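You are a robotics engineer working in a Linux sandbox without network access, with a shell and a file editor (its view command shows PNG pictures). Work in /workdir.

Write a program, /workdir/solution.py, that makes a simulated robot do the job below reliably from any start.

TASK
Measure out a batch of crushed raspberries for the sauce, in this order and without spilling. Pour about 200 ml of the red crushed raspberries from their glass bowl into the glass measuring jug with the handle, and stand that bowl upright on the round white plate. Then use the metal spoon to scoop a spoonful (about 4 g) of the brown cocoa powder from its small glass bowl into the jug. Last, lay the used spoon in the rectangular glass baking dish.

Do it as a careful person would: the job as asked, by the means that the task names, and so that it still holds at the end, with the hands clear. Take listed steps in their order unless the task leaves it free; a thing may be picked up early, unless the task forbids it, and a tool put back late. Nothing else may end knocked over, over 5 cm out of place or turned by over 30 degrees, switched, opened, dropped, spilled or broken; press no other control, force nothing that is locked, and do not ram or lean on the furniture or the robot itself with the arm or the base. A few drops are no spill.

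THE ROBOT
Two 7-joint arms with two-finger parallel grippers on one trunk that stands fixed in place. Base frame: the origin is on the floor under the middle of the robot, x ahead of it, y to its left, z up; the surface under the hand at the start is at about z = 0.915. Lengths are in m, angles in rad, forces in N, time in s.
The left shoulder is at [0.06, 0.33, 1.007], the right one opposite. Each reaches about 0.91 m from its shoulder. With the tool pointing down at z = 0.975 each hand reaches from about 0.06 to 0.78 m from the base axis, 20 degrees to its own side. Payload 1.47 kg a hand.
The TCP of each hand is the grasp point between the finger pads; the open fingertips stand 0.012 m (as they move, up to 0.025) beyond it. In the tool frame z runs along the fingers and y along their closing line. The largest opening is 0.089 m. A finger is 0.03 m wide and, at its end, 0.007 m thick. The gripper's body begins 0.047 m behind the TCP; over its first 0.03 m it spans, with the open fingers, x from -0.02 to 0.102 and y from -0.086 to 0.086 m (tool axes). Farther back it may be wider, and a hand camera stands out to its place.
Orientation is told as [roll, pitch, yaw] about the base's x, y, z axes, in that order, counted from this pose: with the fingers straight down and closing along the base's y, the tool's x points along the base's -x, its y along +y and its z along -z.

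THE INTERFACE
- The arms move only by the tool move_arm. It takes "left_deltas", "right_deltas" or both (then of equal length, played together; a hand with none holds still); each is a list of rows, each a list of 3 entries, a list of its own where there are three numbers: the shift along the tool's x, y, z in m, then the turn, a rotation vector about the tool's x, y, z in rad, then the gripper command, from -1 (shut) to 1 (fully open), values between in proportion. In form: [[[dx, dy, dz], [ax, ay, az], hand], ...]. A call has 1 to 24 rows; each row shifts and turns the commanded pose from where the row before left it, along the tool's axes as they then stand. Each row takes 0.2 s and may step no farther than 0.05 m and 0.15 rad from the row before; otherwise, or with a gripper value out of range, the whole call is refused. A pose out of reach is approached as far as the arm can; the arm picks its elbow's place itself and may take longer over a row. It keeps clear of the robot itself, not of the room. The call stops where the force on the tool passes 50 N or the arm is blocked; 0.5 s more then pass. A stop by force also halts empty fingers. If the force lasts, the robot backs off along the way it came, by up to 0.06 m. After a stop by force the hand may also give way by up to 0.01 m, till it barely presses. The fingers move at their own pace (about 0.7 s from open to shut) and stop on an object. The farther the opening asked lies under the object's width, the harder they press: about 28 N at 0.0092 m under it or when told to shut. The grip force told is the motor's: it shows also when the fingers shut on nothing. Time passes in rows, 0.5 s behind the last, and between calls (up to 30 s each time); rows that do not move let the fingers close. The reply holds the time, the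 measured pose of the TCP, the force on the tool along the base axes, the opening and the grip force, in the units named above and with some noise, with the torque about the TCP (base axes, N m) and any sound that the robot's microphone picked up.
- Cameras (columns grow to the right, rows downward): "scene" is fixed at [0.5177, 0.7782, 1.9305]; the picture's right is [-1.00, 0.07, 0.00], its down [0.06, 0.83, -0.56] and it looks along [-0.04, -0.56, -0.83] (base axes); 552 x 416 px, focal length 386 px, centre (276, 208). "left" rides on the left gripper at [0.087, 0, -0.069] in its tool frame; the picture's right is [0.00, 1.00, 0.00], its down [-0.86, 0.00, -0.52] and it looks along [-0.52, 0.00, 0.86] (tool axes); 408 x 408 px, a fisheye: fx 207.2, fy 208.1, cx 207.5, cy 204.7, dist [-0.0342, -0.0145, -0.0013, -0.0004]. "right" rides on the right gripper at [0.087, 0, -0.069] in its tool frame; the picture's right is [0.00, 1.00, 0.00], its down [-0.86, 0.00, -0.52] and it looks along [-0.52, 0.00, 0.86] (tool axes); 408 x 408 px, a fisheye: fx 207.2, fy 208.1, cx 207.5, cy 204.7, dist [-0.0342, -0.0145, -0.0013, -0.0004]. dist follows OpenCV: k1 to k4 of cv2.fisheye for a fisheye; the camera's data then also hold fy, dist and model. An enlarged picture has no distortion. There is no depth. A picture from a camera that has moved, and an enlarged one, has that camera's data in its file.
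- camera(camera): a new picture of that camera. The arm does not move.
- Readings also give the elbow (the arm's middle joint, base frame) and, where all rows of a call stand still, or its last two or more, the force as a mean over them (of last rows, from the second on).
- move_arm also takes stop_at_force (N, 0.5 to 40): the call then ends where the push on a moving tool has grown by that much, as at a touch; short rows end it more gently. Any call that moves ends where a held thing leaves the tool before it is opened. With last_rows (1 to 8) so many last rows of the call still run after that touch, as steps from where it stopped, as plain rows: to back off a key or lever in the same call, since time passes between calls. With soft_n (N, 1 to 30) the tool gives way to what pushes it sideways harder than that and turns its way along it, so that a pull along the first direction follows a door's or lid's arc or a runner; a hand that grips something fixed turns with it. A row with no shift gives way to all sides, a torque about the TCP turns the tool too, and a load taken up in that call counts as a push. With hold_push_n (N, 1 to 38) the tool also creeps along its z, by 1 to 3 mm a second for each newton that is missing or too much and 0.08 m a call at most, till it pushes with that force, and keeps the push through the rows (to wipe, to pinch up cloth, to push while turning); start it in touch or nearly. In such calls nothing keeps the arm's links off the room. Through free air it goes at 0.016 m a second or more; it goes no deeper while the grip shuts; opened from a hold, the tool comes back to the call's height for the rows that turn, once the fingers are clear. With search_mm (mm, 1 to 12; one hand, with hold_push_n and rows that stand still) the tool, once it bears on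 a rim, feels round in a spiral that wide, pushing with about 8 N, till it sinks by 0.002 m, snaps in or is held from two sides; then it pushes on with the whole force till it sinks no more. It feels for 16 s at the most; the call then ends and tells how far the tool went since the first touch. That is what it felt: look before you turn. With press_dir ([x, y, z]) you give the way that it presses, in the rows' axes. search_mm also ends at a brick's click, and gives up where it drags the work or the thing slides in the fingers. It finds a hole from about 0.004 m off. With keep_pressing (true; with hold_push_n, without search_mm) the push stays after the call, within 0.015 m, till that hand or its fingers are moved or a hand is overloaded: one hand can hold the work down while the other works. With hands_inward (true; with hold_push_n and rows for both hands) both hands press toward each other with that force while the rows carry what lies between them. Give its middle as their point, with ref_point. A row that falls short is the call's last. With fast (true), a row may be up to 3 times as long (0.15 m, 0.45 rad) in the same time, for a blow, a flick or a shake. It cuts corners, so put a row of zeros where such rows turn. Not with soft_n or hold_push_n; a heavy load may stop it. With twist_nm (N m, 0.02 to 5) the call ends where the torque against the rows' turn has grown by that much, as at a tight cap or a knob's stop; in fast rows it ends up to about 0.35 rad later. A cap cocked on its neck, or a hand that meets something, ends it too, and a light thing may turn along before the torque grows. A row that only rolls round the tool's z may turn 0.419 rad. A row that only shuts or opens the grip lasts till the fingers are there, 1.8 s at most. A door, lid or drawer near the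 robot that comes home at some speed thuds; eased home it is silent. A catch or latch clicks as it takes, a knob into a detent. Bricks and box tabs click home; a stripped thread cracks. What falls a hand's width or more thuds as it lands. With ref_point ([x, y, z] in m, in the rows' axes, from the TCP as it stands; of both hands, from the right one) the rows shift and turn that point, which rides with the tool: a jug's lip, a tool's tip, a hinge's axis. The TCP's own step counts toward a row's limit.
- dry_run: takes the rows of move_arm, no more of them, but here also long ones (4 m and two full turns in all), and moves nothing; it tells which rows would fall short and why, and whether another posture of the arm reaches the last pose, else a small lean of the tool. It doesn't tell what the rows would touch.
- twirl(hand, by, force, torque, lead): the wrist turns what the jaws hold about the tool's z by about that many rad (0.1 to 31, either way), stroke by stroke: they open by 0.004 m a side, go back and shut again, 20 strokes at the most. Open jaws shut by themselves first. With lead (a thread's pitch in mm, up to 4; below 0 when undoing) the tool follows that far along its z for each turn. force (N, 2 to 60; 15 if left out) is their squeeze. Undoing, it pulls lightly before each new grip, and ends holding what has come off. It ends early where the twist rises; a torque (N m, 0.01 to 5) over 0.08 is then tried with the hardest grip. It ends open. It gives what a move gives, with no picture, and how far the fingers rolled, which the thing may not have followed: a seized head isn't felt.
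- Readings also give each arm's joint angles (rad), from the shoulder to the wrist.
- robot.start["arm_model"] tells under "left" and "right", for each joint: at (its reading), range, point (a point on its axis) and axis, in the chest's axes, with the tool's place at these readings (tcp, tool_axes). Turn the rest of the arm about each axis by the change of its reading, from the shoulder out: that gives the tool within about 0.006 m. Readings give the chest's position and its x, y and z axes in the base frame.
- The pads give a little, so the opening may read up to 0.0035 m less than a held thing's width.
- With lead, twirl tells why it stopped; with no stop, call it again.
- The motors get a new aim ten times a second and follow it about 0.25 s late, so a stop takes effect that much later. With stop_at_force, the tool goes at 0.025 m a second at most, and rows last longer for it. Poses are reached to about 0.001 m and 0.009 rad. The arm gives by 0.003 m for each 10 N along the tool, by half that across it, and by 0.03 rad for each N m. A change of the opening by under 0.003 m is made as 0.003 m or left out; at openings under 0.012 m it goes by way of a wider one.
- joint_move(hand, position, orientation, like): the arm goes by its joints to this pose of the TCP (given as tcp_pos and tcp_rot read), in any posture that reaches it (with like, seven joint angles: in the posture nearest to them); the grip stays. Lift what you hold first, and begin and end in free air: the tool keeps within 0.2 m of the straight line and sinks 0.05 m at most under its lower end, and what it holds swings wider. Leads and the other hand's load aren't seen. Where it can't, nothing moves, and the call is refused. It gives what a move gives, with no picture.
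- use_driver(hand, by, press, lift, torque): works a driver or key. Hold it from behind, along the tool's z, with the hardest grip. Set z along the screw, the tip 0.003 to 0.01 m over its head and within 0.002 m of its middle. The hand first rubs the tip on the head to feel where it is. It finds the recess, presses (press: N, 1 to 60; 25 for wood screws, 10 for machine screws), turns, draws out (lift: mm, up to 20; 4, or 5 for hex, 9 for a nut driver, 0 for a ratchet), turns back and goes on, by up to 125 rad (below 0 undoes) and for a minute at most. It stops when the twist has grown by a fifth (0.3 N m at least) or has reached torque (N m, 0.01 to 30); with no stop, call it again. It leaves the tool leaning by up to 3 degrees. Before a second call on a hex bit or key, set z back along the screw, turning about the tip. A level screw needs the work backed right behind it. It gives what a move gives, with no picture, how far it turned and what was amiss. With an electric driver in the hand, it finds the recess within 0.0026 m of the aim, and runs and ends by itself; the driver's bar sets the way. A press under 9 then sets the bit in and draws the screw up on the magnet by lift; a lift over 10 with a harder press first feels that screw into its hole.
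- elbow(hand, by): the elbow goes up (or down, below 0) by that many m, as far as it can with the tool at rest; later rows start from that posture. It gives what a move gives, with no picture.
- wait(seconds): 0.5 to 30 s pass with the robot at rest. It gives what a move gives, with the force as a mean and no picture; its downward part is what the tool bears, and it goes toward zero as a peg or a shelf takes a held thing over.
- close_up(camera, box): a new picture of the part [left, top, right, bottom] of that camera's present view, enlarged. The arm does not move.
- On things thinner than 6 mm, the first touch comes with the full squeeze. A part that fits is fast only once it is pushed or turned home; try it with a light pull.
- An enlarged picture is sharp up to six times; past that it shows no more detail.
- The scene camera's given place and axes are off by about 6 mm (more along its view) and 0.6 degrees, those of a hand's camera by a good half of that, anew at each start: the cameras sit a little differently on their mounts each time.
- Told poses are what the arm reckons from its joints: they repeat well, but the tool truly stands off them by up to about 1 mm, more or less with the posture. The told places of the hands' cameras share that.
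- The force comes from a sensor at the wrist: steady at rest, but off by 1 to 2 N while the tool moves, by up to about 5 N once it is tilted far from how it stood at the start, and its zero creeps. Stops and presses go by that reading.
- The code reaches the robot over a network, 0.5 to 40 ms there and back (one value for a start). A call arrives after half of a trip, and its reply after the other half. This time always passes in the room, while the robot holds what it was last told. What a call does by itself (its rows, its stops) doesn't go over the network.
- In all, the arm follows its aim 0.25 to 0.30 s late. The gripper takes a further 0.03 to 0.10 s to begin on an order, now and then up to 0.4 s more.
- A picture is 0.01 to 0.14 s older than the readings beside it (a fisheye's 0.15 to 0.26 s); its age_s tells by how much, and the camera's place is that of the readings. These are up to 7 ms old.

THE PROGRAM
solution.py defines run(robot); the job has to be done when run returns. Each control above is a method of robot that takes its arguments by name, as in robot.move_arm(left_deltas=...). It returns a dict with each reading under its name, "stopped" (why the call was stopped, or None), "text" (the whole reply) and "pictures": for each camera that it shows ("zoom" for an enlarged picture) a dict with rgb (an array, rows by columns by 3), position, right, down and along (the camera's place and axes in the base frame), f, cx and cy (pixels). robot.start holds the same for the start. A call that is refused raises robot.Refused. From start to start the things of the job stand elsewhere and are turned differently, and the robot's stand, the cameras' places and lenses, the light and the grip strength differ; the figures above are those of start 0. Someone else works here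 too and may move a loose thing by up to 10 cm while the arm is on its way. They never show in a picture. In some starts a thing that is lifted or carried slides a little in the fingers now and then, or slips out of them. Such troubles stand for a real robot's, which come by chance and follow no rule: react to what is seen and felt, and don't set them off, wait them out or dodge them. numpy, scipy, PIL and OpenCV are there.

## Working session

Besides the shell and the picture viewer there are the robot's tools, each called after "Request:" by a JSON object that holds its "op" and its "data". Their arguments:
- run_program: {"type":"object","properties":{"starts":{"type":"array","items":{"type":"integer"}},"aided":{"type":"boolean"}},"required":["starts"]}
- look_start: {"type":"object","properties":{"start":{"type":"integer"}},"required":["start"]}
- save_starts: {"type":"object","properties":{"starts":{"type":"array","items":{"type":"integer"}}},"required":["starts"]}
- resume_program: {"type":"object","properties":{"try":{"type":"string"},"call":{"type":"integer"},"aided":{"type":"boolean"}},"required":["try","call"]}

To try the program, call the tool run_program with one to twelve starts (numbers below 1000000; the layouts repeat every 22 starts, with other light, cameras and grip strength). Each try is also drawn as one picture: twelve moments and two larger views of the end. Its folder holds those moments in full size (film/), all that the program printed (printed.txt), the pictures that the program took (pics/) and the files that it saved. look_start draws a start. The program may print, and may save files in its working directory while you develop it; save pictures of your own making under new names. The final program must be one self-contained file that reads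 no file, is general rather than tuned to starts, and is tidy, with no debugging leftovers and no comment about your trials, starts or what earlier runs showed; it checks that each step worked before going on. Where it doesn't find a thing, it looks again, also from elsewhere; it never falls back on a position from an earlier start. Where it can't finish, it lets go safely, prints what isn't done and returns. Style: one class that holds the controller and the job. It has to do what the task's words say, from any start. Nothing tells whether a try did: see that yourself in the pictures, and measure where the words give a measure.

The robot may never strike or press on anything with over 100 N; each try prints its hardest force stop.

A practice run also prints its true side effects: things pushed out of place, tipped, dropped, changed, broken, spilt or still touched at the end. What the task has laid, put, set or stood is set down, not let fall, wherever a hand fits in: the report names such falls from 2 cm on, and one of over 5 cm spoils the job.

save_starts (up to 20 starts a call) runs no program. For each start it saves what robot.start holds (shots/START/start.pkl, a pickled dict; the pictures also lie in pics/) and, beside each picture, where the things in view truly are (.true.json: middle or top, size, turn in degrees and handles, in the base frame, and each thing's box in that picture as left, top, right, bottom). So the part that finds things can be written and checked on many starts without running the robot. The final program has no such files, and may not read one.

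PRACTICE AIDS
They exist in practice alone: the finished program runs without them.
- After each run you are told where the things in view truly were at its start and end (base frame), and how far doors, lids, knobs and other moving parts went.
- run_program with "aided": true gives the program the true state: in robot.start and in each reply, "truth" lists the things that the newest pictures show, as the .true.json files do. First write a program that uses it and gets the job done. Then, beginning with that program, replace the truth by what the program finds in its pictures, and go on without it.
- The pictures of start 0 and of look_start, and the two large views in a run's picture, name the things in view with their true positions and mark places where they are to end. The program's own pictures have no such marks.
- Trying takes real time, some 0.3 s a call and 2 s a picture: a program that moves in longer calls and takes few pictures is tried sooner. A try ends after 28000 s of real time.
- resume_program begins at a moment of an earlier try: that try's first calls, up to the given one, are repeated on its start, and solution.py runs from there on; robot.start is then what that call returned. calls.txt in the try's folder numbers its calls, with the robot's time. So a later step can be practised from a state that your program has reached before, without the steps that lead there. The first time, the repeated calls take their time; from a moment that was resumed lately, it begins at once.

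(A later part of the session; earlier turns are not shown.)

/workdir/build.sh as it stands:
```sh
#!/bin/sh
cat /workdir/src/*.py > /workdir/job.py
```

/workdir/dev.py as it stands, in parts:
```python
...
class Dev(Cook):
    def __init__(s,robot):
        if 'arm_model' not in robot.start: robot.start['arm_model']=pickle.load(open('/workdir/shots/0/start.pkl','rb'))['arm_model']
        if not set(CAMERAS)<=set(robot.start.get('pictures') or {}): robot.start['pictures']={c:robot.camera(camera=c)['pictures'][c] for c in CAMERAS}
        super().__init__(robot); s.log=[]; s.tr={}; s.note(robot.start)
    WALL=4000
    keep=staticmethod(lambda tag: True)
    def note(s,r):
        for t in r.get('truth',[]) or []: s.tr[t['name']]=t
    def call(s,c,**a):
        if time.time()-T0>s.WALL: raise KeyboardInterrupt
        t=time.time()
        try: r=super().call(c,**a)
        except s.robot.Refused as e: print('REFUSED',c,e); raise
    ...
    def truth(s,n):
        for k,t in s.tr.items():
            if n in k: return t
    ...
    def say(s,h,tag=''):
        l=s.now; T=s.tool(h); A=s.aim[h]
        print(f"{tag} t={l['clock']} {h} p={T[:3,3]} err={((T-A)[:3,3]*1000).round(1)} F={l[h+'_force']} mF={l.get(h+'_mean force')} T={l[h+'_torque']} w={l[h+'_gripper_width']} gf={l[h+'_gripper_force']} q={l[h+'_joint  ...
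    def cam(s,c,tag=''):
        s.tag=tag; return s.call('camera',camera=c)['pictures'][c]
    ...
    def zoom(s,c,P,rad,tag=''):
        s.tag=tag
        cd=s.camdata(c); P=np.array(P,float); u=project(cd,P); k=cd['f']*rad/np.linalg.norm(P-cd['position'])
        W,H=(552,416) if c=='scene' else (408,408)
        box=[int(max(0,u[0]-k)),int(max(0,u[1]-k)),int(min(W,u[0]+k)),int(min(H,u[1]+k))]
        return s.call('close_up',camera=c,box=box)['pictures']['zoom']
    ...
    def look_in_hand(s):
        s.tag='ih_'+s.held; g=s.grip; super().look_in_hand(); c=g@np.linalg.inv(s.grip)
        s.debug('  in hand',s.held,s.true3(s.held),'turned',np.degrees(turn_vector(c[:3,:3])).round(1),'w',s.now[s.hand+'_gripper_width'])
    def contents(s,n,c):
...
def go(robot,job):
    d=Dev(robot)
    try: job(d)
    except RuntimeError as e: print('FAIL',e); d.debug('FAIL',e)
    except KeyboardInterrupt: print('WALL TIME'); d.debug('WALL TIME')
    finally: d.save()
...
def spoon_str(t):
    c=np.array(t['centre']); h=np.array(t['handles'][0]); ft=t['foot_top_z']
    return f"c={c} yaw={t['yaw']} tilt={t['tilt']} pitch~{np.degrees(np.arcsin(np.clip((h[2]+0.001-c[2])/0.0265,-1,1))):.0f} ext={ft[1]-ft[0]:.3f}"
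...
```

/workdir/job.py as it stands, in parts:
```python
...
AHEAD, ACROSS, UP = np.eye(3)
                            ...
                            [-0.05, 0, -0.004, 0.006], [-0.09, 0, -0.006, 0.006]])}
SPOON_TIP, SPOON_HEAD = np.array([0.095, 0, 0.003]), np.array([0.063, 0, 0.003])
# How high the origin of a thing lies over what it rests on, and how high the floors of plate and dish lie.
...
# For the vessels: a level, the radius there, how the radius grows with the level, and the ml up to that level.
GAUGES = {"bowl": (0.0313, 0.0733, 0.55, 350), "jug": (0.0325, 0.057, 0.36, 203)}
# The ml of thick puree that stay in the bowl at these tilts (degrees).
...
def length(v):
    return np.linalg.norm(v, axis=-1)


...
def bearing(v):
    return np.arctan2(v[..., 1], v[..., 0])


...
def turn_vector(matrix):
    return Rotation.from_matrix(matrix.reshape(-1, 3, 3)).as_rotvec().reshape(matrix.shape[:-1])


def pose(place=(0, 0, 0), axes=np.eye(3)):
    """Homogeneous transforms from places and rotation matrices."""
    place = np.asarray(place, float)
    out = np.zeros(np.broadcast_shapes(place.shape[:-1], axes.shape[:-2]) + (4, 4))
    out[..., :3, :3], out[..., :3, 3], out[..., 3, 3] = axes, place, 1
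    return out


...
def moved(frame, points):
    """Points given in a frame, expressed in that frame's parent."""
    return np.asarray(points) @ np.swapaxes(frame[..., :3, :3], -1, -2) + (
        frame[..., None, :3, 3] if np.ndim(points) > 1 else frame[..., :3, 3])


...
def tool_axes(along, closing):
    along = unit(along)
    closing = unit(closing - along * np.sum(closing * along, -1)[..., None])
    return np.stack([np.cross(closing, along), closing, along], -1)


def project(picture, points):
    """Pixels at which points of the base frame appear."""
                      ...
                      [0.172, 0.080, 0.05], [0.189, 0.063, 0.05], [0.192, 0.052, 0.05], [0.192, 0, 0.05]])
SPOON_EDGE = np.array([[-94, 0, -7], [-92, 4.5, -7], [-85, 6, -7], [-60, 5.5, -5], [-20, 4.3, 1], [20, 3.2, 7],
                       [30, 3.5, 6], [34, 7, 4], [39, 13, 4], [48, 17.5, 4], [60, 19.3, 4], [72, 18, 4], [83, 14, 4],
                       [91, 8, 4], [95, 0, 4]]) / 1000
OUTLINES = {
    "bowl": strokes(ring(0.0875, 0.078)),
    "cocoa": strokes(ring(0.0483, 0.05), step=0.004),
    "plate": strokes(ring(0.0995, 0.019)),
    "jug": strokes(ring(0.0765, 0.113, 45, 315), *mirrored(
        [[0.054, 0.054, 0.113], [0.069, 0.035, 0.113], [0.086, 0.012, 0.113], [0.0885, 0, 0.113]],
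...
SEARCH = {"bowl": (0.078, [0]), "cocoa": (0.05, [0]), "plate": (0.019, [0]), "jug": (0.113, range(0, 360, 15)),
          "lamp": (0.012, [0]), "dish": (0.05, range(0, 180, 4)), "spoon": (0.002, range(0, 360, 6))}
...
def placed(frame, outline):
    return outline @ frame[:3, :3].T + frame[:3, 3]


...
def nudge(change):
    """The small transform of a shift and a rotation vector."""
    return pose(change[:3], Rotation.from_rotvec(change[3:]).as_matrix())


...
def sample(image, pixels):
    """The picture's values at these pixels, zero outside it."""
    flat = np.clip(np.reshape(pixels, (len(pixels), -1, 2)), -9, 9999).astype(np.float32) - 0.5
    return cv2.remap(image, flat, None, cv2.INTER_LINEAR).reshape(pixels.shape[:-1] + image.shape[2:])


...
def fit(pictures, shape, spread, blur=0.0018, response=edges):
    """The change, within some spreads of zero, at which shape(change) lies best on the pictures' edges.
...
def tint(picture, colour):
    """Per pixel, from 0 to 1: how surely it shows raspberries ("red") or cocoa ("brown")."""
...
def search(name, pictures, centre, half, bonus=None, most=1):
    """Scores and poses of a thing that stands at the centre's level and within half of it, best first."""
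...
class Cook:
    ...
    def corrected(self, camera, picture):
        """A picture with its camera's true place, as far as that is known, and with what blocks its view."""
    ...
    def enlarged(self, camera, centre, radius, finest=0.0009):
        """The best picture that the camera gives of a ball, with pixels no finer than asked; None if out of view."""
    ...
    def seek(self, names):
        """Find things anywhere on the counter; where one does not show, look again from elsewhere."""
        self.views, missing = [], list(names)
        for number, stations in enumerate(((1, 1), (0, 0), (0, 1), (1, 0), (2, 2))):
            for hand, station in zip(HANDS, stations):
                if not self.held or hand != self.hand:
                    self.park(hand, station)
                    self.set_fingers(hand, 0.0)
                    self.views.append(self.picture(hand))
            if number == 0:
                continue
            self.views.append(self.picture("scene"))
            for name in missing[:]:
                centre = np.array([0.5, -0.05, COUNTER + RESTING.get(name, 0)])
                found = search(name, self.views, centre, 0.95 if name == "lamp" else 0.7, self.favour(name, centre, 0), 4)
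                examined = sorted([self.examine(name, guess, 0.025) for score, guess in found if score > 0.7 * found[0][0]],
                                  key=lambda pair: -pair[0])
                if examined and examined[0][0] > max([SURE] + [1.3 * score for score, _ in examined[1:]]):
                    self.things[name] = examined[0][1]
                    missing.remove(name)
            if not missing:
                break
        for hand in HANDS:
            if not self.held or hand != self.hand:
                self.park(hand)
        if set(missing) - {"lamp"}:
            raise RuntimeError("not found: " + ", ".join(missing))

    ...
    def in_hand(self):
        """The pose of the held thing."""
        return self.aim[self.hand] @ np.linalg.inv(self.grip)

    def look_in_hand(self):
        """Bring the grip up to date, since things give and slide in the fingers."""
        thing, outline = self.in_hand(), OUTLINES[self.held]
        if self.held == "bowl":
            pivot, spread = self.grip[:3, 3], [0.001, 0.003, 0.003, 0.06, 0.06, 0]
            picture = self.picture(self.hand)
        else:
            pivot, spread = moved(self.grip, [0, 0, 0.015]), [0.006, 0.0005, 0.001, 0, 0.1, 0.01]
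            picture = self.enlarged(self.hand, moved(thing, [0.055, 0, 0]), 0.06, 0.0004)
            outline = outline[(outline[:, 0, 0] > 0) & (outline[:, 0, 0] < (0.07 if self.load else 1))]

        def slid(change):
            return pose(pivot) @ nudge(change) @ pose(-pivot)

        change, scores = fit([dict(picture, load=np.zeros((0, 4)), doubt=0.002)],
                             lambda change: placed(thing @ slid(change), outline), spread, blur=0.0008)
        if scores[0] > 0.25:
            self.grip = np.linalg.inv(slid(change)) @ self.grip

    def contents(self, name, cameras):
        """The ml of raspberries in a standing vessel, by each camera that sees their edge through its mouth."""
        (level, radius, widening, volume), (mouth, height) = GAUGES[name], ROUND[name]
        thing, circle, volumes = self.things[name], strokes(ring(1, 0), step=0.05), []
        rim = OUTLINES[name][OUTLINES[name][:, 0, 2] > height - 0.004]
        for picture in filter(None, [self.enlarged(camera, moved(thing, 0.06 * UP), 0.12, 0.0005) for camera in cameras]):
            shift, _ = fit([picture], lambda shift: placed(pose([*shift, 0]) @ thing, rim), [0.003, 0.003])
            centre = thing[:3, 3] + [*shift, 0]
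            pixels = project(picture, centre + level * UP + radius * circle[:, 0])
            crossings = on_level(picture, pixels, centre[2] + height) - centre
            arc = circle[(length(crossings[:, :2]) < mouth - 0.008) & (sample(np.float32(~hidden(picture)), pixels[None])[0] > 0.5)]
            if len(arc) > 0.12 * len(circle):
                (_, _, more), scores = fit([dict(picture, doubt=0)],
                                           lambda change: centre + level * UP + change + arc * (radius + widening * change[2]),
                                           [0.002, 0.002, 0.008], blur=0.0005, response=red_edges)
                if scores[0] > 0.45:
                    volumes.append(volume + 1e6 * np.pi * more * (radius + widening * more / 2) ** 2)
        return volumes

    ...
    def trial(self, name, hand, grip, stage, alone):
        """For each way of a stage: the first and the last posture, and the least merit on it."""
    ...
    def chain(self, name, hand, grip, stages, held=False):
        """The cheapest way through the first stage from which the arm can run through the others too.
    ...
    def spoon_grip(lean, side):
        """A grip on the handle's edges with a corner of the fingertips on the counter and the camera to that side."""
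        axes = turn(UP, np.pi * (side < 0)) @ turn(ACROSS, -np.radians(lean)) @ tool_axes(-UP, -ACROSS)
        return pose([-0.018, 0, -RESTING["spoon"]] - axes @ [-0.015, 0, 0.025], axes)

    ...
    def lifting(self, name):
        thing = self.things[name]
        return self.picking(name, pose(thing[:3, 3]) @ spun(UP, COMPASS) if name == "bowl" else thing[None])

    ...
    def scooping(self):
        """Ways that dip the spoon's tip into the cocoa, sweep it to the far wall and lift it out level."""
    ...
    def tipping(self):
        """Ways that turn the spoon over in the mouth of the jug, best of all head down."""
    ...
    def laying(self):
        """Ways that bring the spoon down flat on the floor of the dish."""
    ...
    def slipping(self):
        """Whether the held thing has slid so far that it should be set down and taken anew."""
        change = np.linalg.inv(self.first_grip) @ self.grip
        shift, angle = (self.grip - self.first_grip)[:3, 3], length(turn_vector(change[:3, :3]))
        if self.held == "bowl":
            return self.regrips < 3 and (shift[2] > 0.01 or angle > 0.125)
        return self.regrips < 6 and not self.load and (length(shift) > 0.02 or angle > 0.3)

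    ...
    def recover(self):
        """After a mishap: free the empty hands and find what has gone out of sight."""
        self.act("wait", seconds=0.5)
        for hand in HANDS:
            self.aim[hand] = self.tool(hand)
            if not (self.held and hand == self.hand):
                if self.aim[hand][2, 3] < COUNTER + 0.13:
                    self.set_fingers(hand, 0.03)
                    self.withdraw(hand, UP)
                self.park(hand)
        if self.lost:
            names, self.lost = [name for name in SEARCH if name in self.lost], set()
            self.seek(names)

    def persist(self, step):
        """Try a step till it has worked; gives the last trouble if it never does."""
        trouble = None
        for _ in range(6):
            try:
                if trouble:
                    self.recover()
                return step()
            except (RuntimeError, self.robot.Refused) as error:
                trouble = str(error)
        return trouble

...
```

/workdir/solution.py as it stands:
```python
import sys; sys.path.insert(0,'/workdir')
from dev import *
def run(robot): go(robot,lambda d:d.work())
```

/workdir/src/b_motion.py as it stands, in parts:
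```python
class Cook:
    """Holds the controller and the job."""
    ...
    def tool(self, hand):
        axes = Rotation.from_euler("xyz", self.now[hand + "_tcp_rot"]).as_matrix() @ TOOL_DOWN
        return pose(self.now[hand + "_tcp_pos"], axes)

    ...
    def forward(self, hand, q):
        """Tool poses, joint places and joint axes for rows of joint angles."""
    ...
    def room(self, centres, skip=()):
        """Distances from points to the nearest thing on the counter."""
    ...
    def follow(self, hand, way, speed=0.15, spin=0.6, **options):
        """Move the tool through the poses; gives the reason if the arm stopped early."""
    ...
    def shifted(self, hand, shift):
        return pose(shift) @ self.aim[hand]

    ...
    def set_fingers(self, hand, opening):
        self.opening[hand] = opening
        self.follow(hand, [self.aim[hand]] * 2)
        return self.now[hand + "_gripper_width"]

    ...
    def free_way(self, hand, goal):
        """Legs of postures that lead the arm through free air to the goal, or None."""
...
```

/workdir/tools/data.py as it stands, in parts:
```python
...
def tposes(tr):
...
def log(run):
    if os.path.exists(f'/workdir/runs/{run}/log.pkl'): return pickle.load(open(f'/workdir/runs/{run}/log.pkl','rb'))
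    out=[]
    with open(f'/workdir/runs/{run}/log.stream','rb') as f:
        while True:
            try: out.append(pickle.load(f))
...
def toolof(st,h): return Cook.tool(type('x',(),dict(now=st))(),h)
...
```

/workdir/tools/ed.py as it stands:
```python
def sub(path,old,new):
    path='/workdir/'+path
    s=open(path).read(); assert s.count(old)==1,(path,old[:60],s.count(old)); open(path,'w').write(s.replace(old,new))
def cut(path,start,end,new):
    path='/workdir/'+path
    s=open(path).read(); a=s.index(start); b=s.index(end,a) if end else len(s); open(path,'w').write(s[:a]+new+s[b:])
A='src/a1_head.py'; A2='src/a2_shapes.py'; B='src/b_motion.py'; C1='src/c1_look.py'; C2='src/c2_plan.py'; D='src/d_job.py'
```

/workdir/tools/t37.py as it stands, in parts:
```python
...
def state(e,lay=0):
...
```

```bash
cd /workdir; cp -r src old/src_034; cat > tools/t57.py <<'E'
from t37 import *
L=log('034_start312')
views=[]
for i in (112,113,114,125,126,127,137,138):
    e=L[i]; d=state(e,4); views.append(d.corrected(e['cam'],e['pic']))
S=tposes(e['truth'])['spoon']; print(S[:3,3],d.room(S[:3,3][None]+0.001*UP,('spoon','lamp','dish')))
centre=np.array([0.5,-0.05,COUNTER+0.009])
for vs in (views[:3],views[:6],views):
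    for sc,T in search('spoon',vs,centre,0.7,None,4): print(round(float(sc),2),T[:2,3],np.degrees(bearing(T[:3,0])).round())
    print()
d.things['spoon']=S
for h in HANDS: d.now[h+'_joint angles']=PARK; d.opening[h]=0.0; d.aim[h]=d.forward(h,PARK)[0][0]
for x in (0,-0.015,-0.03):
  for side in (1,-1):
    print(x,side,[(lean,[round(float(d.trial('spoon',h,pose([x,0,0])@d.spoon_grip(lean,side),d.lifting('spoon'),True)[2][0]),3) for h in HANDS]) for lean in (0,20,40,55,65)])
E
cd tools; python t57.py
```

```text
[0.497 0.049 0.924] [0.006]
0.6 [-0.082  0.58 ] 114.0
0.47 [0.494 0.457] -174.0
0.45 [-0.142  0.571] 174.0
0.44 [-0.001  0.481] 150.0

0.95 [0.494 0.457] -174.0
0.9 [-0.142  0.571] 174.0
0.88 [-0.001  0.481] 150.0
0.87 [0.38  0.463] -174.0

0.96 [0.5   0.451] -174.0
0.9 [-0.142  0.571] 174.0
0.88 [-0.001  0.481] 150.0
0.87 [0.38  0.463] -174.0

0 1 [(0, [-0.021, -0.021]), (20, [-0.015, -0.015]), (40, [-0.012, -0.012]), (55, [-0.012, -0.012]), (65, [-0.012, -0.012])]
0 -1 [(0, [-0.012, -0.012]), (20, [-0.017, -0.017]), (40, [-0.026, -1.0]), (55, [-0.027, -1.0]), (65, [-0.03, -1.0])]
-0.015 1 [(0, [-0.012, -0.012]), (20, [-0.012, -0.012]), (40, [-0.012, -0.012]), (55, [-0.012, -0.012]), (65, [-0.012, -0.012])]
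-0.015 -1 [(0, [-0.012, -0.012]), (20, [-0.012, -0.012]), (40, [-0.023, -1.0]), (55, [-0.026, -1.0]), (65, [-0.026, -1.0])]
-0.03 1 [(0, [-0.012, -0.012]), (20, [-0.012, -0.012]), (40, [-0.012, -0.012]), (55, [-0.012, -0.012]), (65, [-0.033, -0.012])]
-0.03 -1 [(0, [-0.012, -0.012]), (20, [-0.012, -0.012]), (40, [-0.017, -0.017]), (55, [-0.024, -1.0]), (65, [-0.026, -1.0])]
```

```bash
cd /workdir; cat > tools/t58.py <<'E'
from t37 import *
L=log('034_start312')
i=max(i for i,e in enumerate(L) if e['state']['clock']<269); e=L[i]; print(e['tag'],e['state']['clock'],e['state']['left_joint angles'],e['state']['left_tcp_pos'])
d=state(e,4); d.robot.start['arm_model']=d.robot.start['arm_model']
print({k:v[:3,3] for k,v in d.things.items()}); print(tposes(e['truth'])['jug'][:3,3])
plan=d.chain('spoon','left',d.grip,[d.scooping(),d.tipping(),d.laying()],True); print(plan)
legs=d.free_way('left',plan[2])
for leg in legs:
    rows=d.rows('left',d.forward('left',leg)[0],0.24,0.72)
    for r,g in rows[:14]:
        S=g@np.linalg.inv(d.grip); pts=moved(S,np.array([[x,0,0] for x in np.linspace(-0.095,0.095,20)]))
        print(np.round(length(np.array(r[0]))*1000),np.round(length(np.array(r[1])),2),S[:3,3],'pitch',np.degrees(np.arcsin(-S[2,0])).round(),'roll',np.degrees(np.arcsin(S[2,1])).round(),'room',d.room(pts).min().round(3),d.room(pts).argmin())
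    break
print(L[i+1]['state']['clock'])
E
cd tools; python t58.py; ls ../runs/034_start312/pics | tail -5; ls ../runs/034_start312/pics | wc -l
```

```text
ih_spoon 267.8 [-0.18, 0.361, 0.742, 1.604, -0.7, 1.829, 2.442] [0.5181, 0.2622, 1.0143]
{'cocoa': array([0.5498, 0.0705, 0.915 ]), 'plate': array([0.7601, 0.2579, 0.915 ]), 'jug': array([0.3799, 0.1059, 0.915 ]), 'lamp': array([ 0.6999, -0.2827,  0.915 ]), 'dish': array([0.4256, 0.5542, 0.915 ]), 'bowl': array([0.7607, 0.2554, 0.921 ])}
[0.38  0.1   0.915]
(np.float64(0.4218840285739004), np.int64(4), array([ 0.6493,  0.3033, -0.0001,  1.2967,  0.0256,  1.5441,  1.692 ]))
34.0 0.04 [0.5181 0.2956 1.0263] pitch -1.0 roll -2.0 room 0.075 19
34.0 0.04 [0.5213 0.3063 1.0586] pitch -1.0 roll -5.0 room 0.099 19
35.0 0.04 [0.5196 0.3165 1.092 ] pitch -2.0 roll -7.0 room 0.13 19
35.0 0.04 [0.5178 0.3267 1.1255] pitch -3.0 roll -9.0 room 0.153 0
16.0 0.08 [0.5197 0.31   1.1245] pitch -0.0 roll -7.0 room 0.145 0
16.0 0.08 [0.5216 0.2932 1.1236] pitch 3.0 roll -6.0 room 0.139 0
17.0 0.08 [0.523  0.2755 1.1244] pitch 6.0 roll -4.0 room 0.135 0
17.0 0.08 [0.5243 0.2578 1.1253] pitch 9.0 roll -3.0 room 0.133 0
17.0 0.08 [0.5252 0.2394 1.1281] pitch 12.0 roll -3.0 room 0.135 0
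17.0 0.08 [0.5259 0.2209 1.1309] pitch 15.0 roll -2.0 room 0.136 3
18.0 0.08 [0.526  0.2019 1.1357] pitch 17.0 roll -2.0 room 0.138 5
18.0 0.08 [0.526  0.1829 1.1406] pitch 20.0 roll -3.0 room 0.139 7
19.0 0.08 [0.5251 0.1637 1.1475] pitch 23.0 roll -3.0 room 0.141 10
19.0 0.08 [0.5242 0.1444 1.1545] pitch 26.0 roll -4.0 room 0.142 12
289.9
407_zoom.png
408_zoom.json
408_zoom.png
409_zoom.json
409_zoom.png
386
```

```bash
cd /workdir; cat > tools/t59.py <<'E'
from t37 import *
for run in sorted(glob.glob('/workdir/runs/03[124]*')):
    L=log(run.split('/')[-1]); out=[]; last=None; any_=False
    for i,e in enumerate(L):
        o=e.get('own')
        if o and o['held']=='spoon' and 'spoon' in e['truth'] and e['tag']=='ih_spoon' and e['cam']==o['hand']:
            h=o['hand']; T=toolof(e['state'],h); t=e['truth']['spoon']
            c=moved(np.linalg.inv(T),np.array(t['centre']))*1000
            if length(c)>100: continue
            w=e['state'][h+'_gripper_width']*1000
            if last is None or length(c-last)>2.2 :
                out.append(f"[{e['state']['clock']:.0f}]{h[0]}({c[0]:.0f},{c[2]:.0f})w{w:.1f}"); any_|=last is not None
            last=c
        elif o and o['held']!='spoon' and last is not None: last=None; out.append('|')
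    print(run[-3:],*out)
E
cd tools; python t59.py
```

```text
220
221 [72]r(-11,18)w8.0 | [130]r(-18,11)w8.3 |
222 [69]r(4,29)w8.7 |
223 [66]r(3,23)w8.5 | [95]r(1,27)w8.7 | [246]l(2,29)w8.5 [255]l(4,28)w8.5 |
225 [75]r(3,29)w8.7 [81]r(2,31)w8.7 [95]r(-1,30)w8.4 |
226 [207]r(-22,8)w8.8 | [244]r(-1,28)w8.4 [273]r(-3,29)w8.4 [290]r(-7,26)w8.0 |
228 [83]r(7,32)w9.2 | [139]r(1,27)w8.5 |
230
231
234 [66]r(2,27)w8.7 | [150]l(0,29)w8.7 |
235 [66]r(7,32)w9.2 | [114]l(1,26)w8.4 [167]l(-5,25)w7.9 |
239 [73]r(3,28)w8.8 | [135]r(2,29)w8.8 |
244 [49]r(1,29)w8.8 [88]r(-3,31)w8.4 [130]r(-5,31)w8.0
247 [66]r(3,29)w8.8 [74]r(-5,27)w8.0 [100]r(-11,25)w7.6 [115]r(-18,21)w6.9 [144]r(-22,19)w6.4
250 [60]r(4,29)w8.9
251
254 [53]r(5,30)w8.8
256 [51]r(3,29)w8.7 [55]r(-0,31)w8.4 [79]r(-7,29)w8.1 [85]r(-11,28)w7.6 | [122]r(-25,12)w9.5
260 [60]r(4,28)w8.6
261
262 [59]r(4,30)w8.9 [98]r(5,28)w8.9
266 [54]r(1,27)w8.5
272 [53]r(3,28)w8.8
278 [52]r(5,30)w8.8 [87]r(2,33)w8.8
308 [144]l(3,23)w8.4 | [180]l(3,29)w8.8 |
310 [153]r(4,28)w8.9 | [239]l(3,30)w8.9 |
312 [222]r(1,27)w8.3 | [268]l(3,29)w8.6 |
313 [274]r(3,23)w8.5 | [316]r(1,26)w8.5 [354]r(-12,23)w7.5 |
316 [223]r(-1,25)w8.4 | [275]l(2,28)w8.4 | [316]r(3,29)w8.7 |
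318 [238]r(-28,3)w9.6 | [275]r(4,29)w8.8 [339]r(1,28)w8.3 [353]r(-5,27)w8.1 [363]r(-8,27)w7.5 |
```

```bash
cd /workdir; cat > tools/t60.py <<'E'
from t37 import *
for run in ('031_start226','034_start318','034_start312'):
    L=log(run); last=None
    for e in L:
        t=e['truth'].get('spoon')
        if t and not e['own']['held'] and (last is None or t['centre']!=last): print(run,e['state']['clock'],t['centre'],t['yaw'],t['tilt']); last=t['centre']
E
cd tools; python t60.py; cd ..; cat runs/014_start0/printed.txt | tail -12 | cut -c1-200; cat runs/018_start110/printed.txt | cut -c1-200 | tail; tail -30 runs/018_start110/solution.py
```

```text
031_start226 11.2 [0.531, -0.486, 0.924] 176.0 0
031_start226 88.0 [0.533, -0.487, 0.924] 177.0 0
031_start226 217.8 [0.542, -0.431, 0.924] -151.0 0
031_start226 298.0 [0.639, 0.28, 0.929] 17.0 4
034_start318 11.8 [0.13, -0.618, 0.924] -162.0 0
034_start318 187.4 [0.131, -0.617, 0.924] -162.0 4
034_start318 248.4 [0.202, -0.699, 0.924] 180.0 0
034_start318 370.9 [0.715, -0.204, 0.929] -27.0 0
034_start312 8.7 [0.348, -0.242, 0.924] 165.0 0
034_start312 238.2 [0.517, 0.283, 0.924] 105.0 0
034_start312 289.9 [0.497, 0.049, 0.924] 81.0 17
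full4      c=[ 0.509 -0.473  0.907] yaw=76.0 tilt=19 pitch~-15 ext=0.077 cocoa [0.618, 0.03, 0.94]
None
dump4      c=[ 0.509 -0.473  0.907] yaw=76.0 tilt=19 pitch~-15 ext=0.077 cocoa [0.618, 0.03, 0.94]
None
None
full5      c=[ 0.509 -0.473  0.907] yaw=76.0 tilt=19 pitch~-15 ext=0.077 cocoa [0.618, 0.03, 0.94]
None
dump5      c=[ 0.509 -0.473  0.907] yaw=76.0 tilt=19 pitch~-15 ext=0.077 cocoa [0.618, 0.03, 0.94]
reach 0
held t=276.8 left p=[0.5704 0.0317 1.0254] err=[-0.1  2.   0.4] F=[-0.1, -0.1, -1.8] mF=[-0.05, -0.11, -1.87] T=[0.02, 0.07, -0.01] w=0.0065 gf=28.0 q=[0.527, 0.312, 0.03, 1.501, -0.077, 1.23, -0.99]
   STOP move_arm stopped in row 4 (left hand): the force on the tool changed by as much as was asked; the commanded pose now lies on the row's line
WEIGHT [-0.26, -0.23] [-1.89, -1.86, -1.87] [-0.19, -0.22] 1.6483333333333332 [0.613, 0.033, 0.94]
0
   STOP move_arm stopped in row 15 (left hand): the held thing left the tool; the commanded pose is now the measured one
None
None
bowl [-0.31, -0.33, -0.34] [-0.31, -0.29, -0.29] 0.030000000000000027
from dev import *
def run(robot): go(robot,job)
def job(d):
    d.know()
    g='left'; d.park('right')
    cocoa=d.robot.start['pictures']['scene']['position'][0]<0.6
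    name='cocoa' if cocoa else 'bowl'
    C=d.things[name][:3,3].copy()
    if cocoa:
        grip=pose([0.0445,0,0.06],turn(ACROSS,0.12)@tool_axes(-UP,-AHEAD)); R,H=0.048,0.051
    else:
        grip=d.bowl_grip(0,-1); R,H=ROUND['bowl']
    az=np.radians(100 if cocoa else 60)
    B=pose(C)@spun(UP,az); d.set_fingers(g,0.03)
    print(d.reach(g,pose(UP*0.06)@B@grip))
    d.follow(g,[B@grip],speed=0.04); d.set_fingers(g,0)
    B1=pose([0.5,0.0,0.915+0.06] if cocoa else [0.62,0.2,0.915+0.1])@spun(UP,az)
    d.follow(g,[pose(UP*0.1)@B@grip,B1@grip],speed=0.06)
    f0=[d.lift_force(g,3) for _ in range(3)]
    d.zoom('scene',B1[:3,3]+UP*0.03,0.12)
    def tilt(a): return B1@pose([-R,0,H])@spun(ACROSS,-np.radians(a))@pose([R,0,-H])@grip
    if cocoa:
        print(d.follow(g,[tilt(a) for a in (30,60,90,110)],spin=0.3)); d.call('wait',seconds=4); d.zoom('scene',B1[:3,3]+UP*0.03,0.14)
        print(d.follow(g,[tilt(a) for a in (90,60,30,0)],spin=0.3))
    else:
        print(d.follow(g,[tilt(a) for a in (20,40,55)],spin=0.1)); d.call('wait',seconds=6); d.zoom('scene',B1[:3,3]+UP*0.03,0.14)
        print(d.follow(g,[tilt(a) for a in (40,20,0)],spin=0.3))
    d.call('wait',seconds=3)
    f1=[d.lift_force(g,3) for _ in range(3)]
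    print(name,f0,f1,np.mean(f1)-np.mean(f0)); d.zoom('scene',B1[:3,3]+UP*0.03,0.2)
```

```bash
cd /workdir; cat > solution.py <<'E'
from dev import *
def job(d):
    h='right'; d.opening[h]=0.025
    def tell(tag):
        d.zoom('scene',[0.531,-0.486,0.93],0.12,tag); d.say(h,tag); print('   ',spoon_str(d.truth('spoon')), 'corner z',moved(d.tool(h),[-0.015,0,0.025]))
    tell('touch')
    d.set_fingers(h,0.0); tell('shut'); d.cam(h,'shut')
    for i in range(6):
        d.follow(h,[d.shifted(h,0.005*UP)],speed=0.03); tell('lift')
def run(robot): go(robot,job)
E
```

```text
(no output)
```

Request:
{"op": "resume_program", "data": {"try": "031_start226", "call": 61, "aided": true}}

```text
start 226: the program crashed; ended at 66 s after 0 calls; force stops 0; side effects: none; picture: runs/035_start226/film.png
truly, at the start (base frame, m): empty glass bowl middle [0.55, 0.05, 0.955], turned 90.0 degrees; glass measuring jug middle [0.53, -0.177, 0.972], turned 90.0 degrees; side plate middle [0.885, -0.006, 0.925], turned -6.0 degrees; spoon middle [0.531, -0.486, 0.924], turned 176.0 degrees; small bowl of cocoa middle [0.701, -0.149, 0.94], turned -2.0 degrees; glass baking dish middle [0.64, 0.285, 0.941], turned -179.0 degrees
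truly, at the end (base frame, m): empty glass bowl middle [0.55, 0.05, 0.955], turned 90.0 degrees; glass measuring jug middle [0.53, -0.177, 0.972], turned 90.0 degrees; side plate middle [0.885, -0.006, 0.925], turned -6.0 degrees; spoon middle [0.531, -0.486, 0.924], turned 176.0 degrees; small bowl of cocoa middle [0.701, -0.149, 0.94], turned -2.0 degrees; glass baking dish middle [0.64, 0.285, 0.941], turned -179.0 degrees; bowl drawer middle [0.594, -0.305, 0.778], slid to 0.0 (shut 0.0, open 0.39); rechargeable work lamp middle [0.825, -0.514, 1.146], turned 90.0 degrees; work lamp button middle [0.895, -0.535, 0.935], slid to -0.0 (shut 0.0, open 0.002); dish cloth middle [0.873, -0.288, 0.918], its own corners [[0.984, -0.402, 0.92], [0.989, -0.185, 0.918], [0.769, -0.178, 0.918], [0.764, -0.396, 0.918]], 100% lying open
truly, parts that move: bowl drawer slides from 0 (shut) to 390 (open) mm: 0 at the start, 0 to 0 on the way, 0 at the end; work lamp button slides from 0 (shut) to 2 (open) mm: -0 at the start, -0 to -0 on the way, -0 at the end
Traceback (most recent call last):
  File "solution.py", line 1, in <module>
    from dev import *
ModuleNotFoundError: No module named 'dev'
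```

```bash
cd /workdir; cat old/full_dev.py; sed -i '1i import sys; sys.path.insert(0,"/workdir")' solution.py; head -3 solution.py
```

```text
import sys; sys.path.insert(0,'/workdir')
from dev import *
def run(robot): go(robot,lambda d:d.work())
import sys; sys.path.insert(0,"/workdir")
from dev import *
def job(d):
```

Request:
{"op": "resume_program", "data": {"try": "031_start226", "call": 61, "aided": true}}

```text
start 226: the program ran to its end; ended at 72 s after 19 calls; force stops 0; side effects: dessert spoon is still touched; picture: runs/036_start226/film.png
truly, at the start (base frame, m): empty glass bowl middle [0.55, 0.05, 0.955], turned 90.0 degrees; glass measuring jug middle [0.53, -0.177, 0.972], turned 90.0 degrees; side plate middle [0.885, -0.006, 0.925], turned -6.0 degrees; spoon middle [0.531, -0.486, 0.924], turned 176.0 degrees; small bowl of cocoa middle [0.701, -0.149, 0.94], turned -2.0 degrees; glass baking dish middle [0.64, 0.285, 0.941], turned -179.0 degrees
truly, at the end (base frame, m): empty glass bowl middle [0.55, 0.05, 0.955], turned 90.0 degrees; glass measuring jug middle [0.53, -0.177, 0.972], turned 90.0 degrees; side plate middle [0.885, -0.006, 0.925], turned -6.0 degrees; spoon middle [0.531, -0.487, 0.953], turned 175.0 degrees; small bowl of cocoa middle [0.701, -0.149, 0.94], turned -2.0 degrees; glass baking dish middle [0.64, 0.285, 0.941], turned -179.0 degrees; rechargeable work lamp middle [0.825, -0.514, 1.146], turned 90.0 degrees; work lamp button middle [0.895, -0.535, 0.935], slid to -0.0 (shut 0.0, open 0.002); dish cloth middle [0.873, -0.288, 0.918], its own corners [[0.984, -0.402, 0.92], [0.989, -0.185, 0.918], [0.769, -0.178, 0.918], [0.764, -0.396, 0.918]], 100% lying open
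truly, parts that move: work lamp button slides from 0 (shut) to 2 (open) mm: -0 at the start, -0 to -0 on the way, -0 at the end
touch t=65.8 right p=[ 0.5431 -0.4888  0.9435] err=[0. 0. 0.] F=[0.0, -1.2, 1.1] mF=None T=[0.17, 0.06, 0.13] w=0.0248 gf=0.0 q=[-0.581, -0.112, 0.323, 2.468, 1.079, 0.182, -1.208]
    c=[ 0.531 -0.486  0.924] yaw=176.0 tilt=0 pitch~0 ext=0.018 corner z [ 0.5477 -0.4891  0.9147]
shut t=67.2 right p=[ 0.5431 -0.4888  0.9436] err=[0.  0.  0.1] F=[0.4, -1.0, 1.0] mF=[0.29, -1.16, 1.07] T=[0.15, 0.08, 0.11] w=0.0091 gf=28.0 q=[-0.581, -0.112, 0.323, 2.468, 1.08, 0.182, -1.21]
    c=[ 0.531 -0.487  0.924] yaw=175.0 tilt=1 pitch~0 ext=0.018 corner z [ 0.5478 -0.4891  0.9148]
lift t=68.0 right p=[ 0.5436 -0.488   0.9478] err=[ 0.5  0.8 -0.7] F=[0.2, -1.0, -0.2] mF=[0.29, -1.16, 1.07] T=[0.12, 0.04, 0.11] w=0.0091 gf=27.7 q=[-0.586, -0.122, 0.325, 2.468, 1.049, 0.19, -1.178]
    c=[ 0.531 -0.486  0.928] yaw=175.0 tilt=1 pitch~2 ext=0.018 corner z [ 0.5482 -0.4883  0.919 ]
lift t=68.8 right p=[ 0.5434 -0.4879  0.9534] err=[ 0.3  0.9 -0.1] F=[0.2, -0.8, -0.1] mF=[0.29, -1.16, 1.07] T=[0.11, 0.03, 0.07] w=0.0091 gf=28.5 q=[-0.593, -0.136, 0.328, 2.47, 1.018, 0.202, -1.147]
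    c=[ 0.531 -0.486  0.934] yaw=175.0 tilt=1 pitch~0 ext=0.019 corner z [ 0.5481 -0.4882  0.9246]
lift t=69.6 right p=[ 0.5425 -0.4887  0.9583] err=[-0.6  0.1 -0.2] F=[0.1, -1.3, 0.1] mF=[0.29, -1.16, 1.07] T=[0.15, 0.03, 0.13] w=0.0091 gf=28.8 q=[-0.602, -0.15, 0.326, 2.47, 0.991, 0.216, -1.121]
    c=[ 0.53  -0.487  0.938] yaw=175.0 tilt=1 pitch~2 ext=0.019 corner z [ 0.5472 -0.489   0.9295]
lift t=70.4 right p=[ 0.5433 -0.4881  0.9633] err=[ 0.2  0.7 -0.2] F=[0.2, -1.1, -0.3] mF=[0.29, -1.16, 1.07] T=[0.16, 0.02, 0.12] w=0.0091 gf=27.8 q=[-0.609, -0.161, 0.33, 2.468, 0.962, 0.229, -1.093]
    c=[ 0.531 -0.487  0.943] yaw=175.0 tilt=1 pitch~2 ext=0.019 corner z [ 0.548  -0.4884  0.9345]
lift t=71.2 right p=[ 0.5435 -0.4882  0.9686] err=[0.4 0.6 0.1] F=[0.4, -1.0, -0.6] mF=[0.29, -1.16, 1.07] T=[0.14, 0.03, 0.1] w=0.0091 gf=28.0 q=[-0.616, -0.173, 0.333, 2.466, 0.935, 0.241, -1.065]
    c=[ 0.531 -0.487  0.949] yaw=175.0 tilt=1 pitch~0 ext=0.018 corner z [ 0.5482 -0.4885  0.9398]
lift t=72.0 right p=[ 0.5436 -0.4879  0.9727] err=[ 0.5  0.9 -0.8] F=[0.0, -1.4, -0.2] mF=[0.29, -1.16, 1.07] T=[0.18, 0.01, 0.13] w=0.0091 gf=27.8 q=[-0.623, -0.182, 0.335, 2.463, 0.913, 0.253, -1.044]
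    c=[ 0.531 -0.487  0.953] yaw=175.0 tilt=1 pitch~2 ext=0.018 corner z [ 0.5483 -0.4881  0.9439]
```

```bash
cd /workdir/tools; cat > p1.py <<'E'
from ed import *
sub(A2,"""SPOON_EDGE = np.array([[-94, 0, -7], [-92, 4.5, -7], [-85, 6, -7], [-60, 5.5, -5], [-20, 4.3, 1], [20, 3.2, 7],
                       [30, 3.5, 6], [34, 7, 4], [39, 13, 4], [48, 17.5, 4], [60, 19.3, 4], [72, 18, 4], [83, 14, 4],
                       [91, 8, 4], [95, 0, 4]]) / 1000""",
"""SPOON_EDGE = np.array([[-94, 0, -7], [-92, 4.5, -7], [-85, 6, -7], [-60, 5.5, -5], [-20, 4, 1], [0, 2.9, 4], [20, 2.5, 7],
                       [33, 3.9, 6], [34.7, 7.4, 5.5], [39, 12.6, 4], [48, 18, 3], [60, 20.2, 3.4], [72, 18, 3.4],
                       [83, 13.6, 3.7], [90, 9.3, 3.7], [95.5, 0, 4.3]]) / 1000""")
cut(C1,"    def look_in_hand(self):","    def contents(",'''    def look_in_hand(self):
        """Bring the grip up to date, since things give, slide and roll in the fingers."""
        tool, outline, empty = self.aim[self.hand], OUTLINES[self.held], not self.load
        if self.held == "bowl":
            picture, guesses = self.picture(self.hand), [(self.grip, [0.001, 0.003, 0.003, 0.06, 0.06, 0], 0.25)]
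        else:
            picture = self.enlarged(self.hand, moved(self.in_hand(), [0.055, 0, 0]), 0.06, 0.0004)
            outline = outline[(outline[:, 0, 0] > 0) & (outline[:, 0, 0] < (1 if empty else 0.07))]
            guesses = [(self.grip, [0.006, 0.0007, 0.001, 0, 0.1, 0.01], 0.25)]
            for roll in (0, 0.3, -0.3) if empty else ():
                rolled = self.slid(self.first_grip, [0, 0, 0, roll, 0, 0])
                guesses.append((rolled, [0.008, 0.0007, 0.001, 0.1, 0.1, 0.01], 0.58))
        picture, best = dict(picture, load=np.zeros((0, 4)), doubt=0.002), 0.0
        for grip, spread, needed in guesses:
            change, (score,) = fit([picture], lambda change: placed(tool @ np.linalg.inv(self.slid(grip, change)), outline),
                                   spread, blur=0.0008 if self.held == "bowl" else 0.0005)
            if score > max(needed, best + 0.02):
                self.grip, best = self.slid(grip, change), score

    def slid(self, grip, change):
        """The grip after the held thing has shifted and turned about the pads; for the spoon, x runs along its handle."""
        pads = pose(grip[:3, 3])
        if self.held == "spoon":
            pads = pose(moved(grip, [-0.008, 0, 0.016]), tool_axes(np.cross(HANDLE, grip[:3, 1]), grip[:3, 1]))
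        return pads @ np.linalg.inv(pads @ nudge(change)) @ grip

''')
sub(A,"SPOON_TIP, SPOON_HEAD = np.array([0.095, 0, 0.003]), np.array([0.063, 0, 0.003])",
      "SPOON_TIP, SPOON_HEAD, HANDLE = np.array([[0.095, 0, 0.003], [0.063, 0, 0.003], [0.989, 0, 0.148]])")
sub(D,'''        change = np.linalg.inv(self.first_grip) @ self.grip
        shift, angle = (self.grip - self.first_grip)[:3, 3], length(turn_vector(change[:3, :3]))
        if self.held == "bowl":
            return self.regrips < 3 and (shift[2] > 0.01 or angle > 0.125)
        return self.regrips < 6 and not self.load and (length(shift) > 0.02 or angle > 0.3)''',
'''        shift, turned = (self.grip - self.first_grip)[:3, 3], turn_vector(self.grip[:3, :3] @ self.first_grip[:3, :3].T)
        if self.held == "bowl":
            return self.regrips < 3 and (shift[2] > 0.01 or length(turned) > 0.125)
        return self.regrips < 6 and not self.load and (abs(shift[0]) > 0.02 or length(turned * [0.6, 1, 1]) > 0.3)''')
sub(D,'''            names, self.lost = [name for name in SEARCH if name in self.lost], set()
            self.seek(names)''','''            self.seek([name for name in SEARCH if name in self.lost])''')
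sub(C1,'''                    missing.remove(name)
''','''                    missing.remove(name)
                    self.lost.discard(name)
''')
sub(A,'GAUGES = {"bowl": (0.0313, 0.0733, 0.55, 350)','GAUGES = {"bowl": (0.0313, 0.0733, 0.55, 354)')
E
python p1.py; cd ..; ./build.sh; cat > tools/t61.py <<'E'
from t37 import *
# replay the in-hand looks of whole holds with the new tracker
for run in sorted(glob.glob('/workdir/runs/03[124]*')):
    L=log(run.split('/')[-1]); out=[]; cur=None
    for i,e in enumerate(L):
        o=e.get('own')
        if o['held']!='spoon': cur=None
        if o['held']=='spoon' and e['tag']=='ih_spoon' and e['cam']==o['hand'] and 'spoon' in e['truth']:
            d=state(e)
            if cur is None: cur=first=o['grip']; out.append('|')
            d.grip,d.first_grip=cur,first; d.cameras[e['cam']]
            p=d.corrected(e['cam'],e['pic'])
            if e['kind']=='zoom':
                sc=length(moved(d.in_hand(),[0.055,0,0])-p['position'])/p['f']/0.0004
                if sc<1: p['rgb']=cv2.resize(p['rgb'],None,fx=sc,fy=sc,interpolation=cv2.INTER_AREA); p.update({k:p[k]*sc for k in('f','fy','cx','cy') if k in p})
            u=project(p,moved(d.in_hand(),SPOON_HEAD+[0.02,0,0])); d.load=float(sample(tint(p,'brown'),u[None,None]+np.mgrid[-10:11,-10:11].T).mean()>0.2)
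            d.enlarged=lambda *a: p
            Cook.look_in_hand(d); cur=d.grip; T=d.in_hand(); t=e['truth']['spoon']
            err=length(T[:3,3]-t['centre'])*1000; de=np.degrees(np.arccos(T[2,2]))-t['tilt']
            out.append(f"{'L' if d.load else ''}{err:.0f}/{de:+.0f}"+(f"r{np.degrees(np.arcsin(T[2,1])):.0f}" if abs(T[2,1])>0.09 else '')+('S' if d.slipping() else ''))
    if out: print(run[-3:],*out)
E
cd tools; python t61.py
```

```text
221 | 16/-13 16/-13 | 7/+nan 7/-20
222 | 3/-2 4/-1r5 L4/-1r6 L4/-1r6 L4/-2r6 L4/-2r6 L4/-1r6 4/-0r6 4/-0r6 3/+0r6 4/-0r6
223 | 2/+5r-6 3/-1 | 3/+1 2/-1 3/+2 3/+2 3/+2 3/+2 3/+2 3/+1 3/+1 2/+1 | 3/+4r-21 2/+3r-20
225 | 2/-1 L2/+1 L3/-1 L3/-1 L3/+0 L3/-0 L3/+0 L4/+0 L3/+0 3/+1
226 | 2/-1 2/-1 | 3/-0 2/+1 L3/-2 L4/-2 L2/-2 L2/-2 L3/-1 2/+3 2/+3 3/+2
228 | 2/+2r-18 2/+0r-18 2/+3r-18 2/+3r-18 2/+2r-18 3/+2r-18 | 3/-5r13 3/-1r14 L3/-2r16 L3/-2r16 L3/-2r16 L4/-2r16 L3/-2r16 3/-3r16 2/-3r16 10/-2r15
234 | 3/+1 3/-0 L4/+1 L4/+1 L4/+1 L3/+1 L5/+1 4/+2 4/+1 4/+1 | 4/+1r-9 4/+3r-15
235 | 2/+0 9/+8r-11 | 3/+2r-7 4/-1 L3/+6r-7 L3/+6r-7 L4/+6r-7 L4/+6r-7 L3/+6r-7 L4/+4r-7 L4/+4r-7 4/+3r6
239 | 3/-2 3/-1 2/-0 3/+0 3/-1 3/-1 4/+0 3/-0 3/-0 3/-1 | 3/-1 2/-0
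244 | 2/-0 2/-0 L2/-1 L1/-1 L2/-2 2/-1 1/-1 1/-1 L2/-2 2/-1 2/-1 1/-1 L2/+0 2/-1
247 | 2/-1 L2/+1 L3/-1 L3/-1 L2/-1 3/-1 2/-1 2/-1 L2/-1 L2/-1 L3/-1 L2/-0 L3/-1 L3/+1 L3/-0 L3/-1 L2/+0 3/-0S
250 | 1/-1 2/+0 L2/-1 L2/-1 L2/-1 3/-1 2/-0 4/-1 L4/-0 4/-1 2/+0 L3/-1
254 | 2/+0 1/+0 L2/+0 L3/+1 L2/-1 2/-0 2/-0 1/+1 L2/+0 L2/+0 L2/+0 2/+0 2/-1 2/+0 L3/+0 L3/+0 L2/-0 3/+0
256 | 3/+1 L2/+0 L3/-1 L4/-1 L4/-0 L3/-1 3/-1 L3/+0 3/-0 2/-1 3/+0 | 4/-4 3/-1 4/-5 4/-5
260 | 4/+0 1/-1 L1/+1 L2/+1 L2/+0 1/+2 1/+2 3/-0 L5/+0 3/+0 3/+0 2/-1 L2/+1
262 | 1/-0 2/-1 L2/-1 L3/-1 L3/-1 2/-1 2/-1 2/-1 L2/-0 L4/-2 L3/-3 L3/+1
266 | 4/+3 4/+0 L5/-0 L5/+0 L4/+2 4/+0 4/+1 4/-1 L5/+1 5/+1 4/+1 1/+1 L2/-0 2/+1
272 | 2/+1 2/+1 L2/-1 L2/+1 L3/+0 2/+0 2/+0 1/+0 L1/+0 L2/+3 L3/+1 L3/+2
278 | 1/+0 2/+0 L2/+2 L3/+2 L2/+2 2/+0 2/-0 3/+0 L2/+0 L3/-1 L2/-0 L2/-0
308 | 2/-4 2/-4 | 3/-4 2/-1 L3/-1 L2/+0 L2/+0 L3/+2 L3/+2 L4/+0 2/+0 3/+0 2/+1
310 | 2/-2r15 2/-1r14 L3/-1r16 L3/-2r16 L2/-2r16 L3/-2r16 2/-2r16 3/-2r16 1/+1r27 | 1/-1 2/-0
312 | 2/+4r-6 2/-1 | 2/+3r-8
313 | 3/+0 3/-1 | 4/-1 4/-1 L4/-1 L4/-1 L4/-1 4/+1 4/+1 10/+5
316 | 3/+3r-17 3/-1r-14 3/-1r-15 3/-1r-15 4/+2r-14 | 4/-1r16 4/-0r16 | 4/-1r16 3/-2r13 L5/-6r16 L5/-6r16 L5/-6r16 L5/-8r16 3/+0r27 3/+0r27 3/-0r26
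318 | 8/-4 9/-4 | 1/+0 2/-1 L3/+1 L2/+1 L3/+1 L2/-1 L2/-1 L2/-1 2/-0 2/-0 5/+3/workdir/tools/t61.py:19: RuntimeWarning: invalid value encountered in arccos
  err=length(T[:3,3]-t['centre'])*1000; de=np.degrees(np.arccos(T[2,2]))-t['tilt']
```

```bash
cd /workdir/tools; cat > p2.py <<'E'
from ed import *
sub(C1,"picture = self.enlarged(self.hand, moved(self.in_hand(), [0.055, 0, 0]), 0.06, 0.0004)","picture = self.enlarged(self.hand, moved(self.in_hand(), [0.055, 0, 0]), 0.06, 0.0004) or self.picture(self.hand)")
sub(D,"except (RuntimeError, self.robot.Refused) as error:\n                trouble","except (RuntimeError, ValueError, self.robot.Refused) as error:\n                trouble")
sub('/workdir/dev.py','WALL=4000','WALL=6500')
sub('/workdir/dev.py',"""'turned',np.degrees(turn_vector(c[:3,:3])).round(1),""","""'turned',np.degrees(turn_vector(s.grip[:3,:3]@s.first_grip[:3,:3].T)).round(0),'slid',((s.grip-s.first_grip)[:3,3]*1000).round(),""")
E
python p2.py; cd ..; ./build.sh; cd tools; timeout 500 python sim.py 1 9 12 16; cd ..; cp old/full_dev.py solution.py
```

```text
1 bL sR sR tip0 []  calls 77 clock 142 shorts 0 twist 0.9 cpu 6
9 bL sR tip0 []  calls 60 clock 112 shorts 0 twist 1.3 cpu 4
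12 bL sR tip0 []  calls 58 clock 106 shorts 0 twist 1.6 cpu 6
16 bL bL sR sL tip2 []  calls 102 clock 179 shorts 0 twist 1.2 cpu 10
Traceback (most recent call last):
  File "/workdir/tools/p2.py", line 4, in <module>
    sub('/workdir/dev.py','WALL=4000','WALL=6500')
    ~~~^^^^^^^^^^^^^^^^^^^^^^^^^^^^^^^^^^^^^^^^^^^
  File "/workdir/tools/ed.py", line 3, in sub
    s=open(path).read(); assert s.count(old)==1,(path,old[:60],s.count(old)); open(path,'w').write(s.replace(old,new))
      ~~~~^^^^^^
FileNotFoundError: [Errno 2] No such file or directory: '/workdir//workdir/dev.py'
```

```bash
cd /workdir/tools; cat > p2.py <<'E'
from ed import *
sub('dev.py','WALL=4000','WALL=6500')
sub('dev.py',"""'turned',np.degrees(turn_vector(c[:3,:3])).round(1),""","""'turned',np.degrees(turn_vector(s.grip[:3,:3]@s.first_grip[:3,:3].T)).round(0),'slid',((s.grip-s.first_grip)[:3,3]*1000).round(),""")
E
python p2.py; cd ..; ./build.sh; python -c "import dev"; cat solution.py; df -h /workdir | tail -1; du -sh runs
```

```text
import sys; sys.path.insert(0,'/workdir')
from dev import *
def run(robot): go(robot,lambda d:d.work())
/dev/vda        252G  6.9G   75G   9% /
5.1G	runs
```

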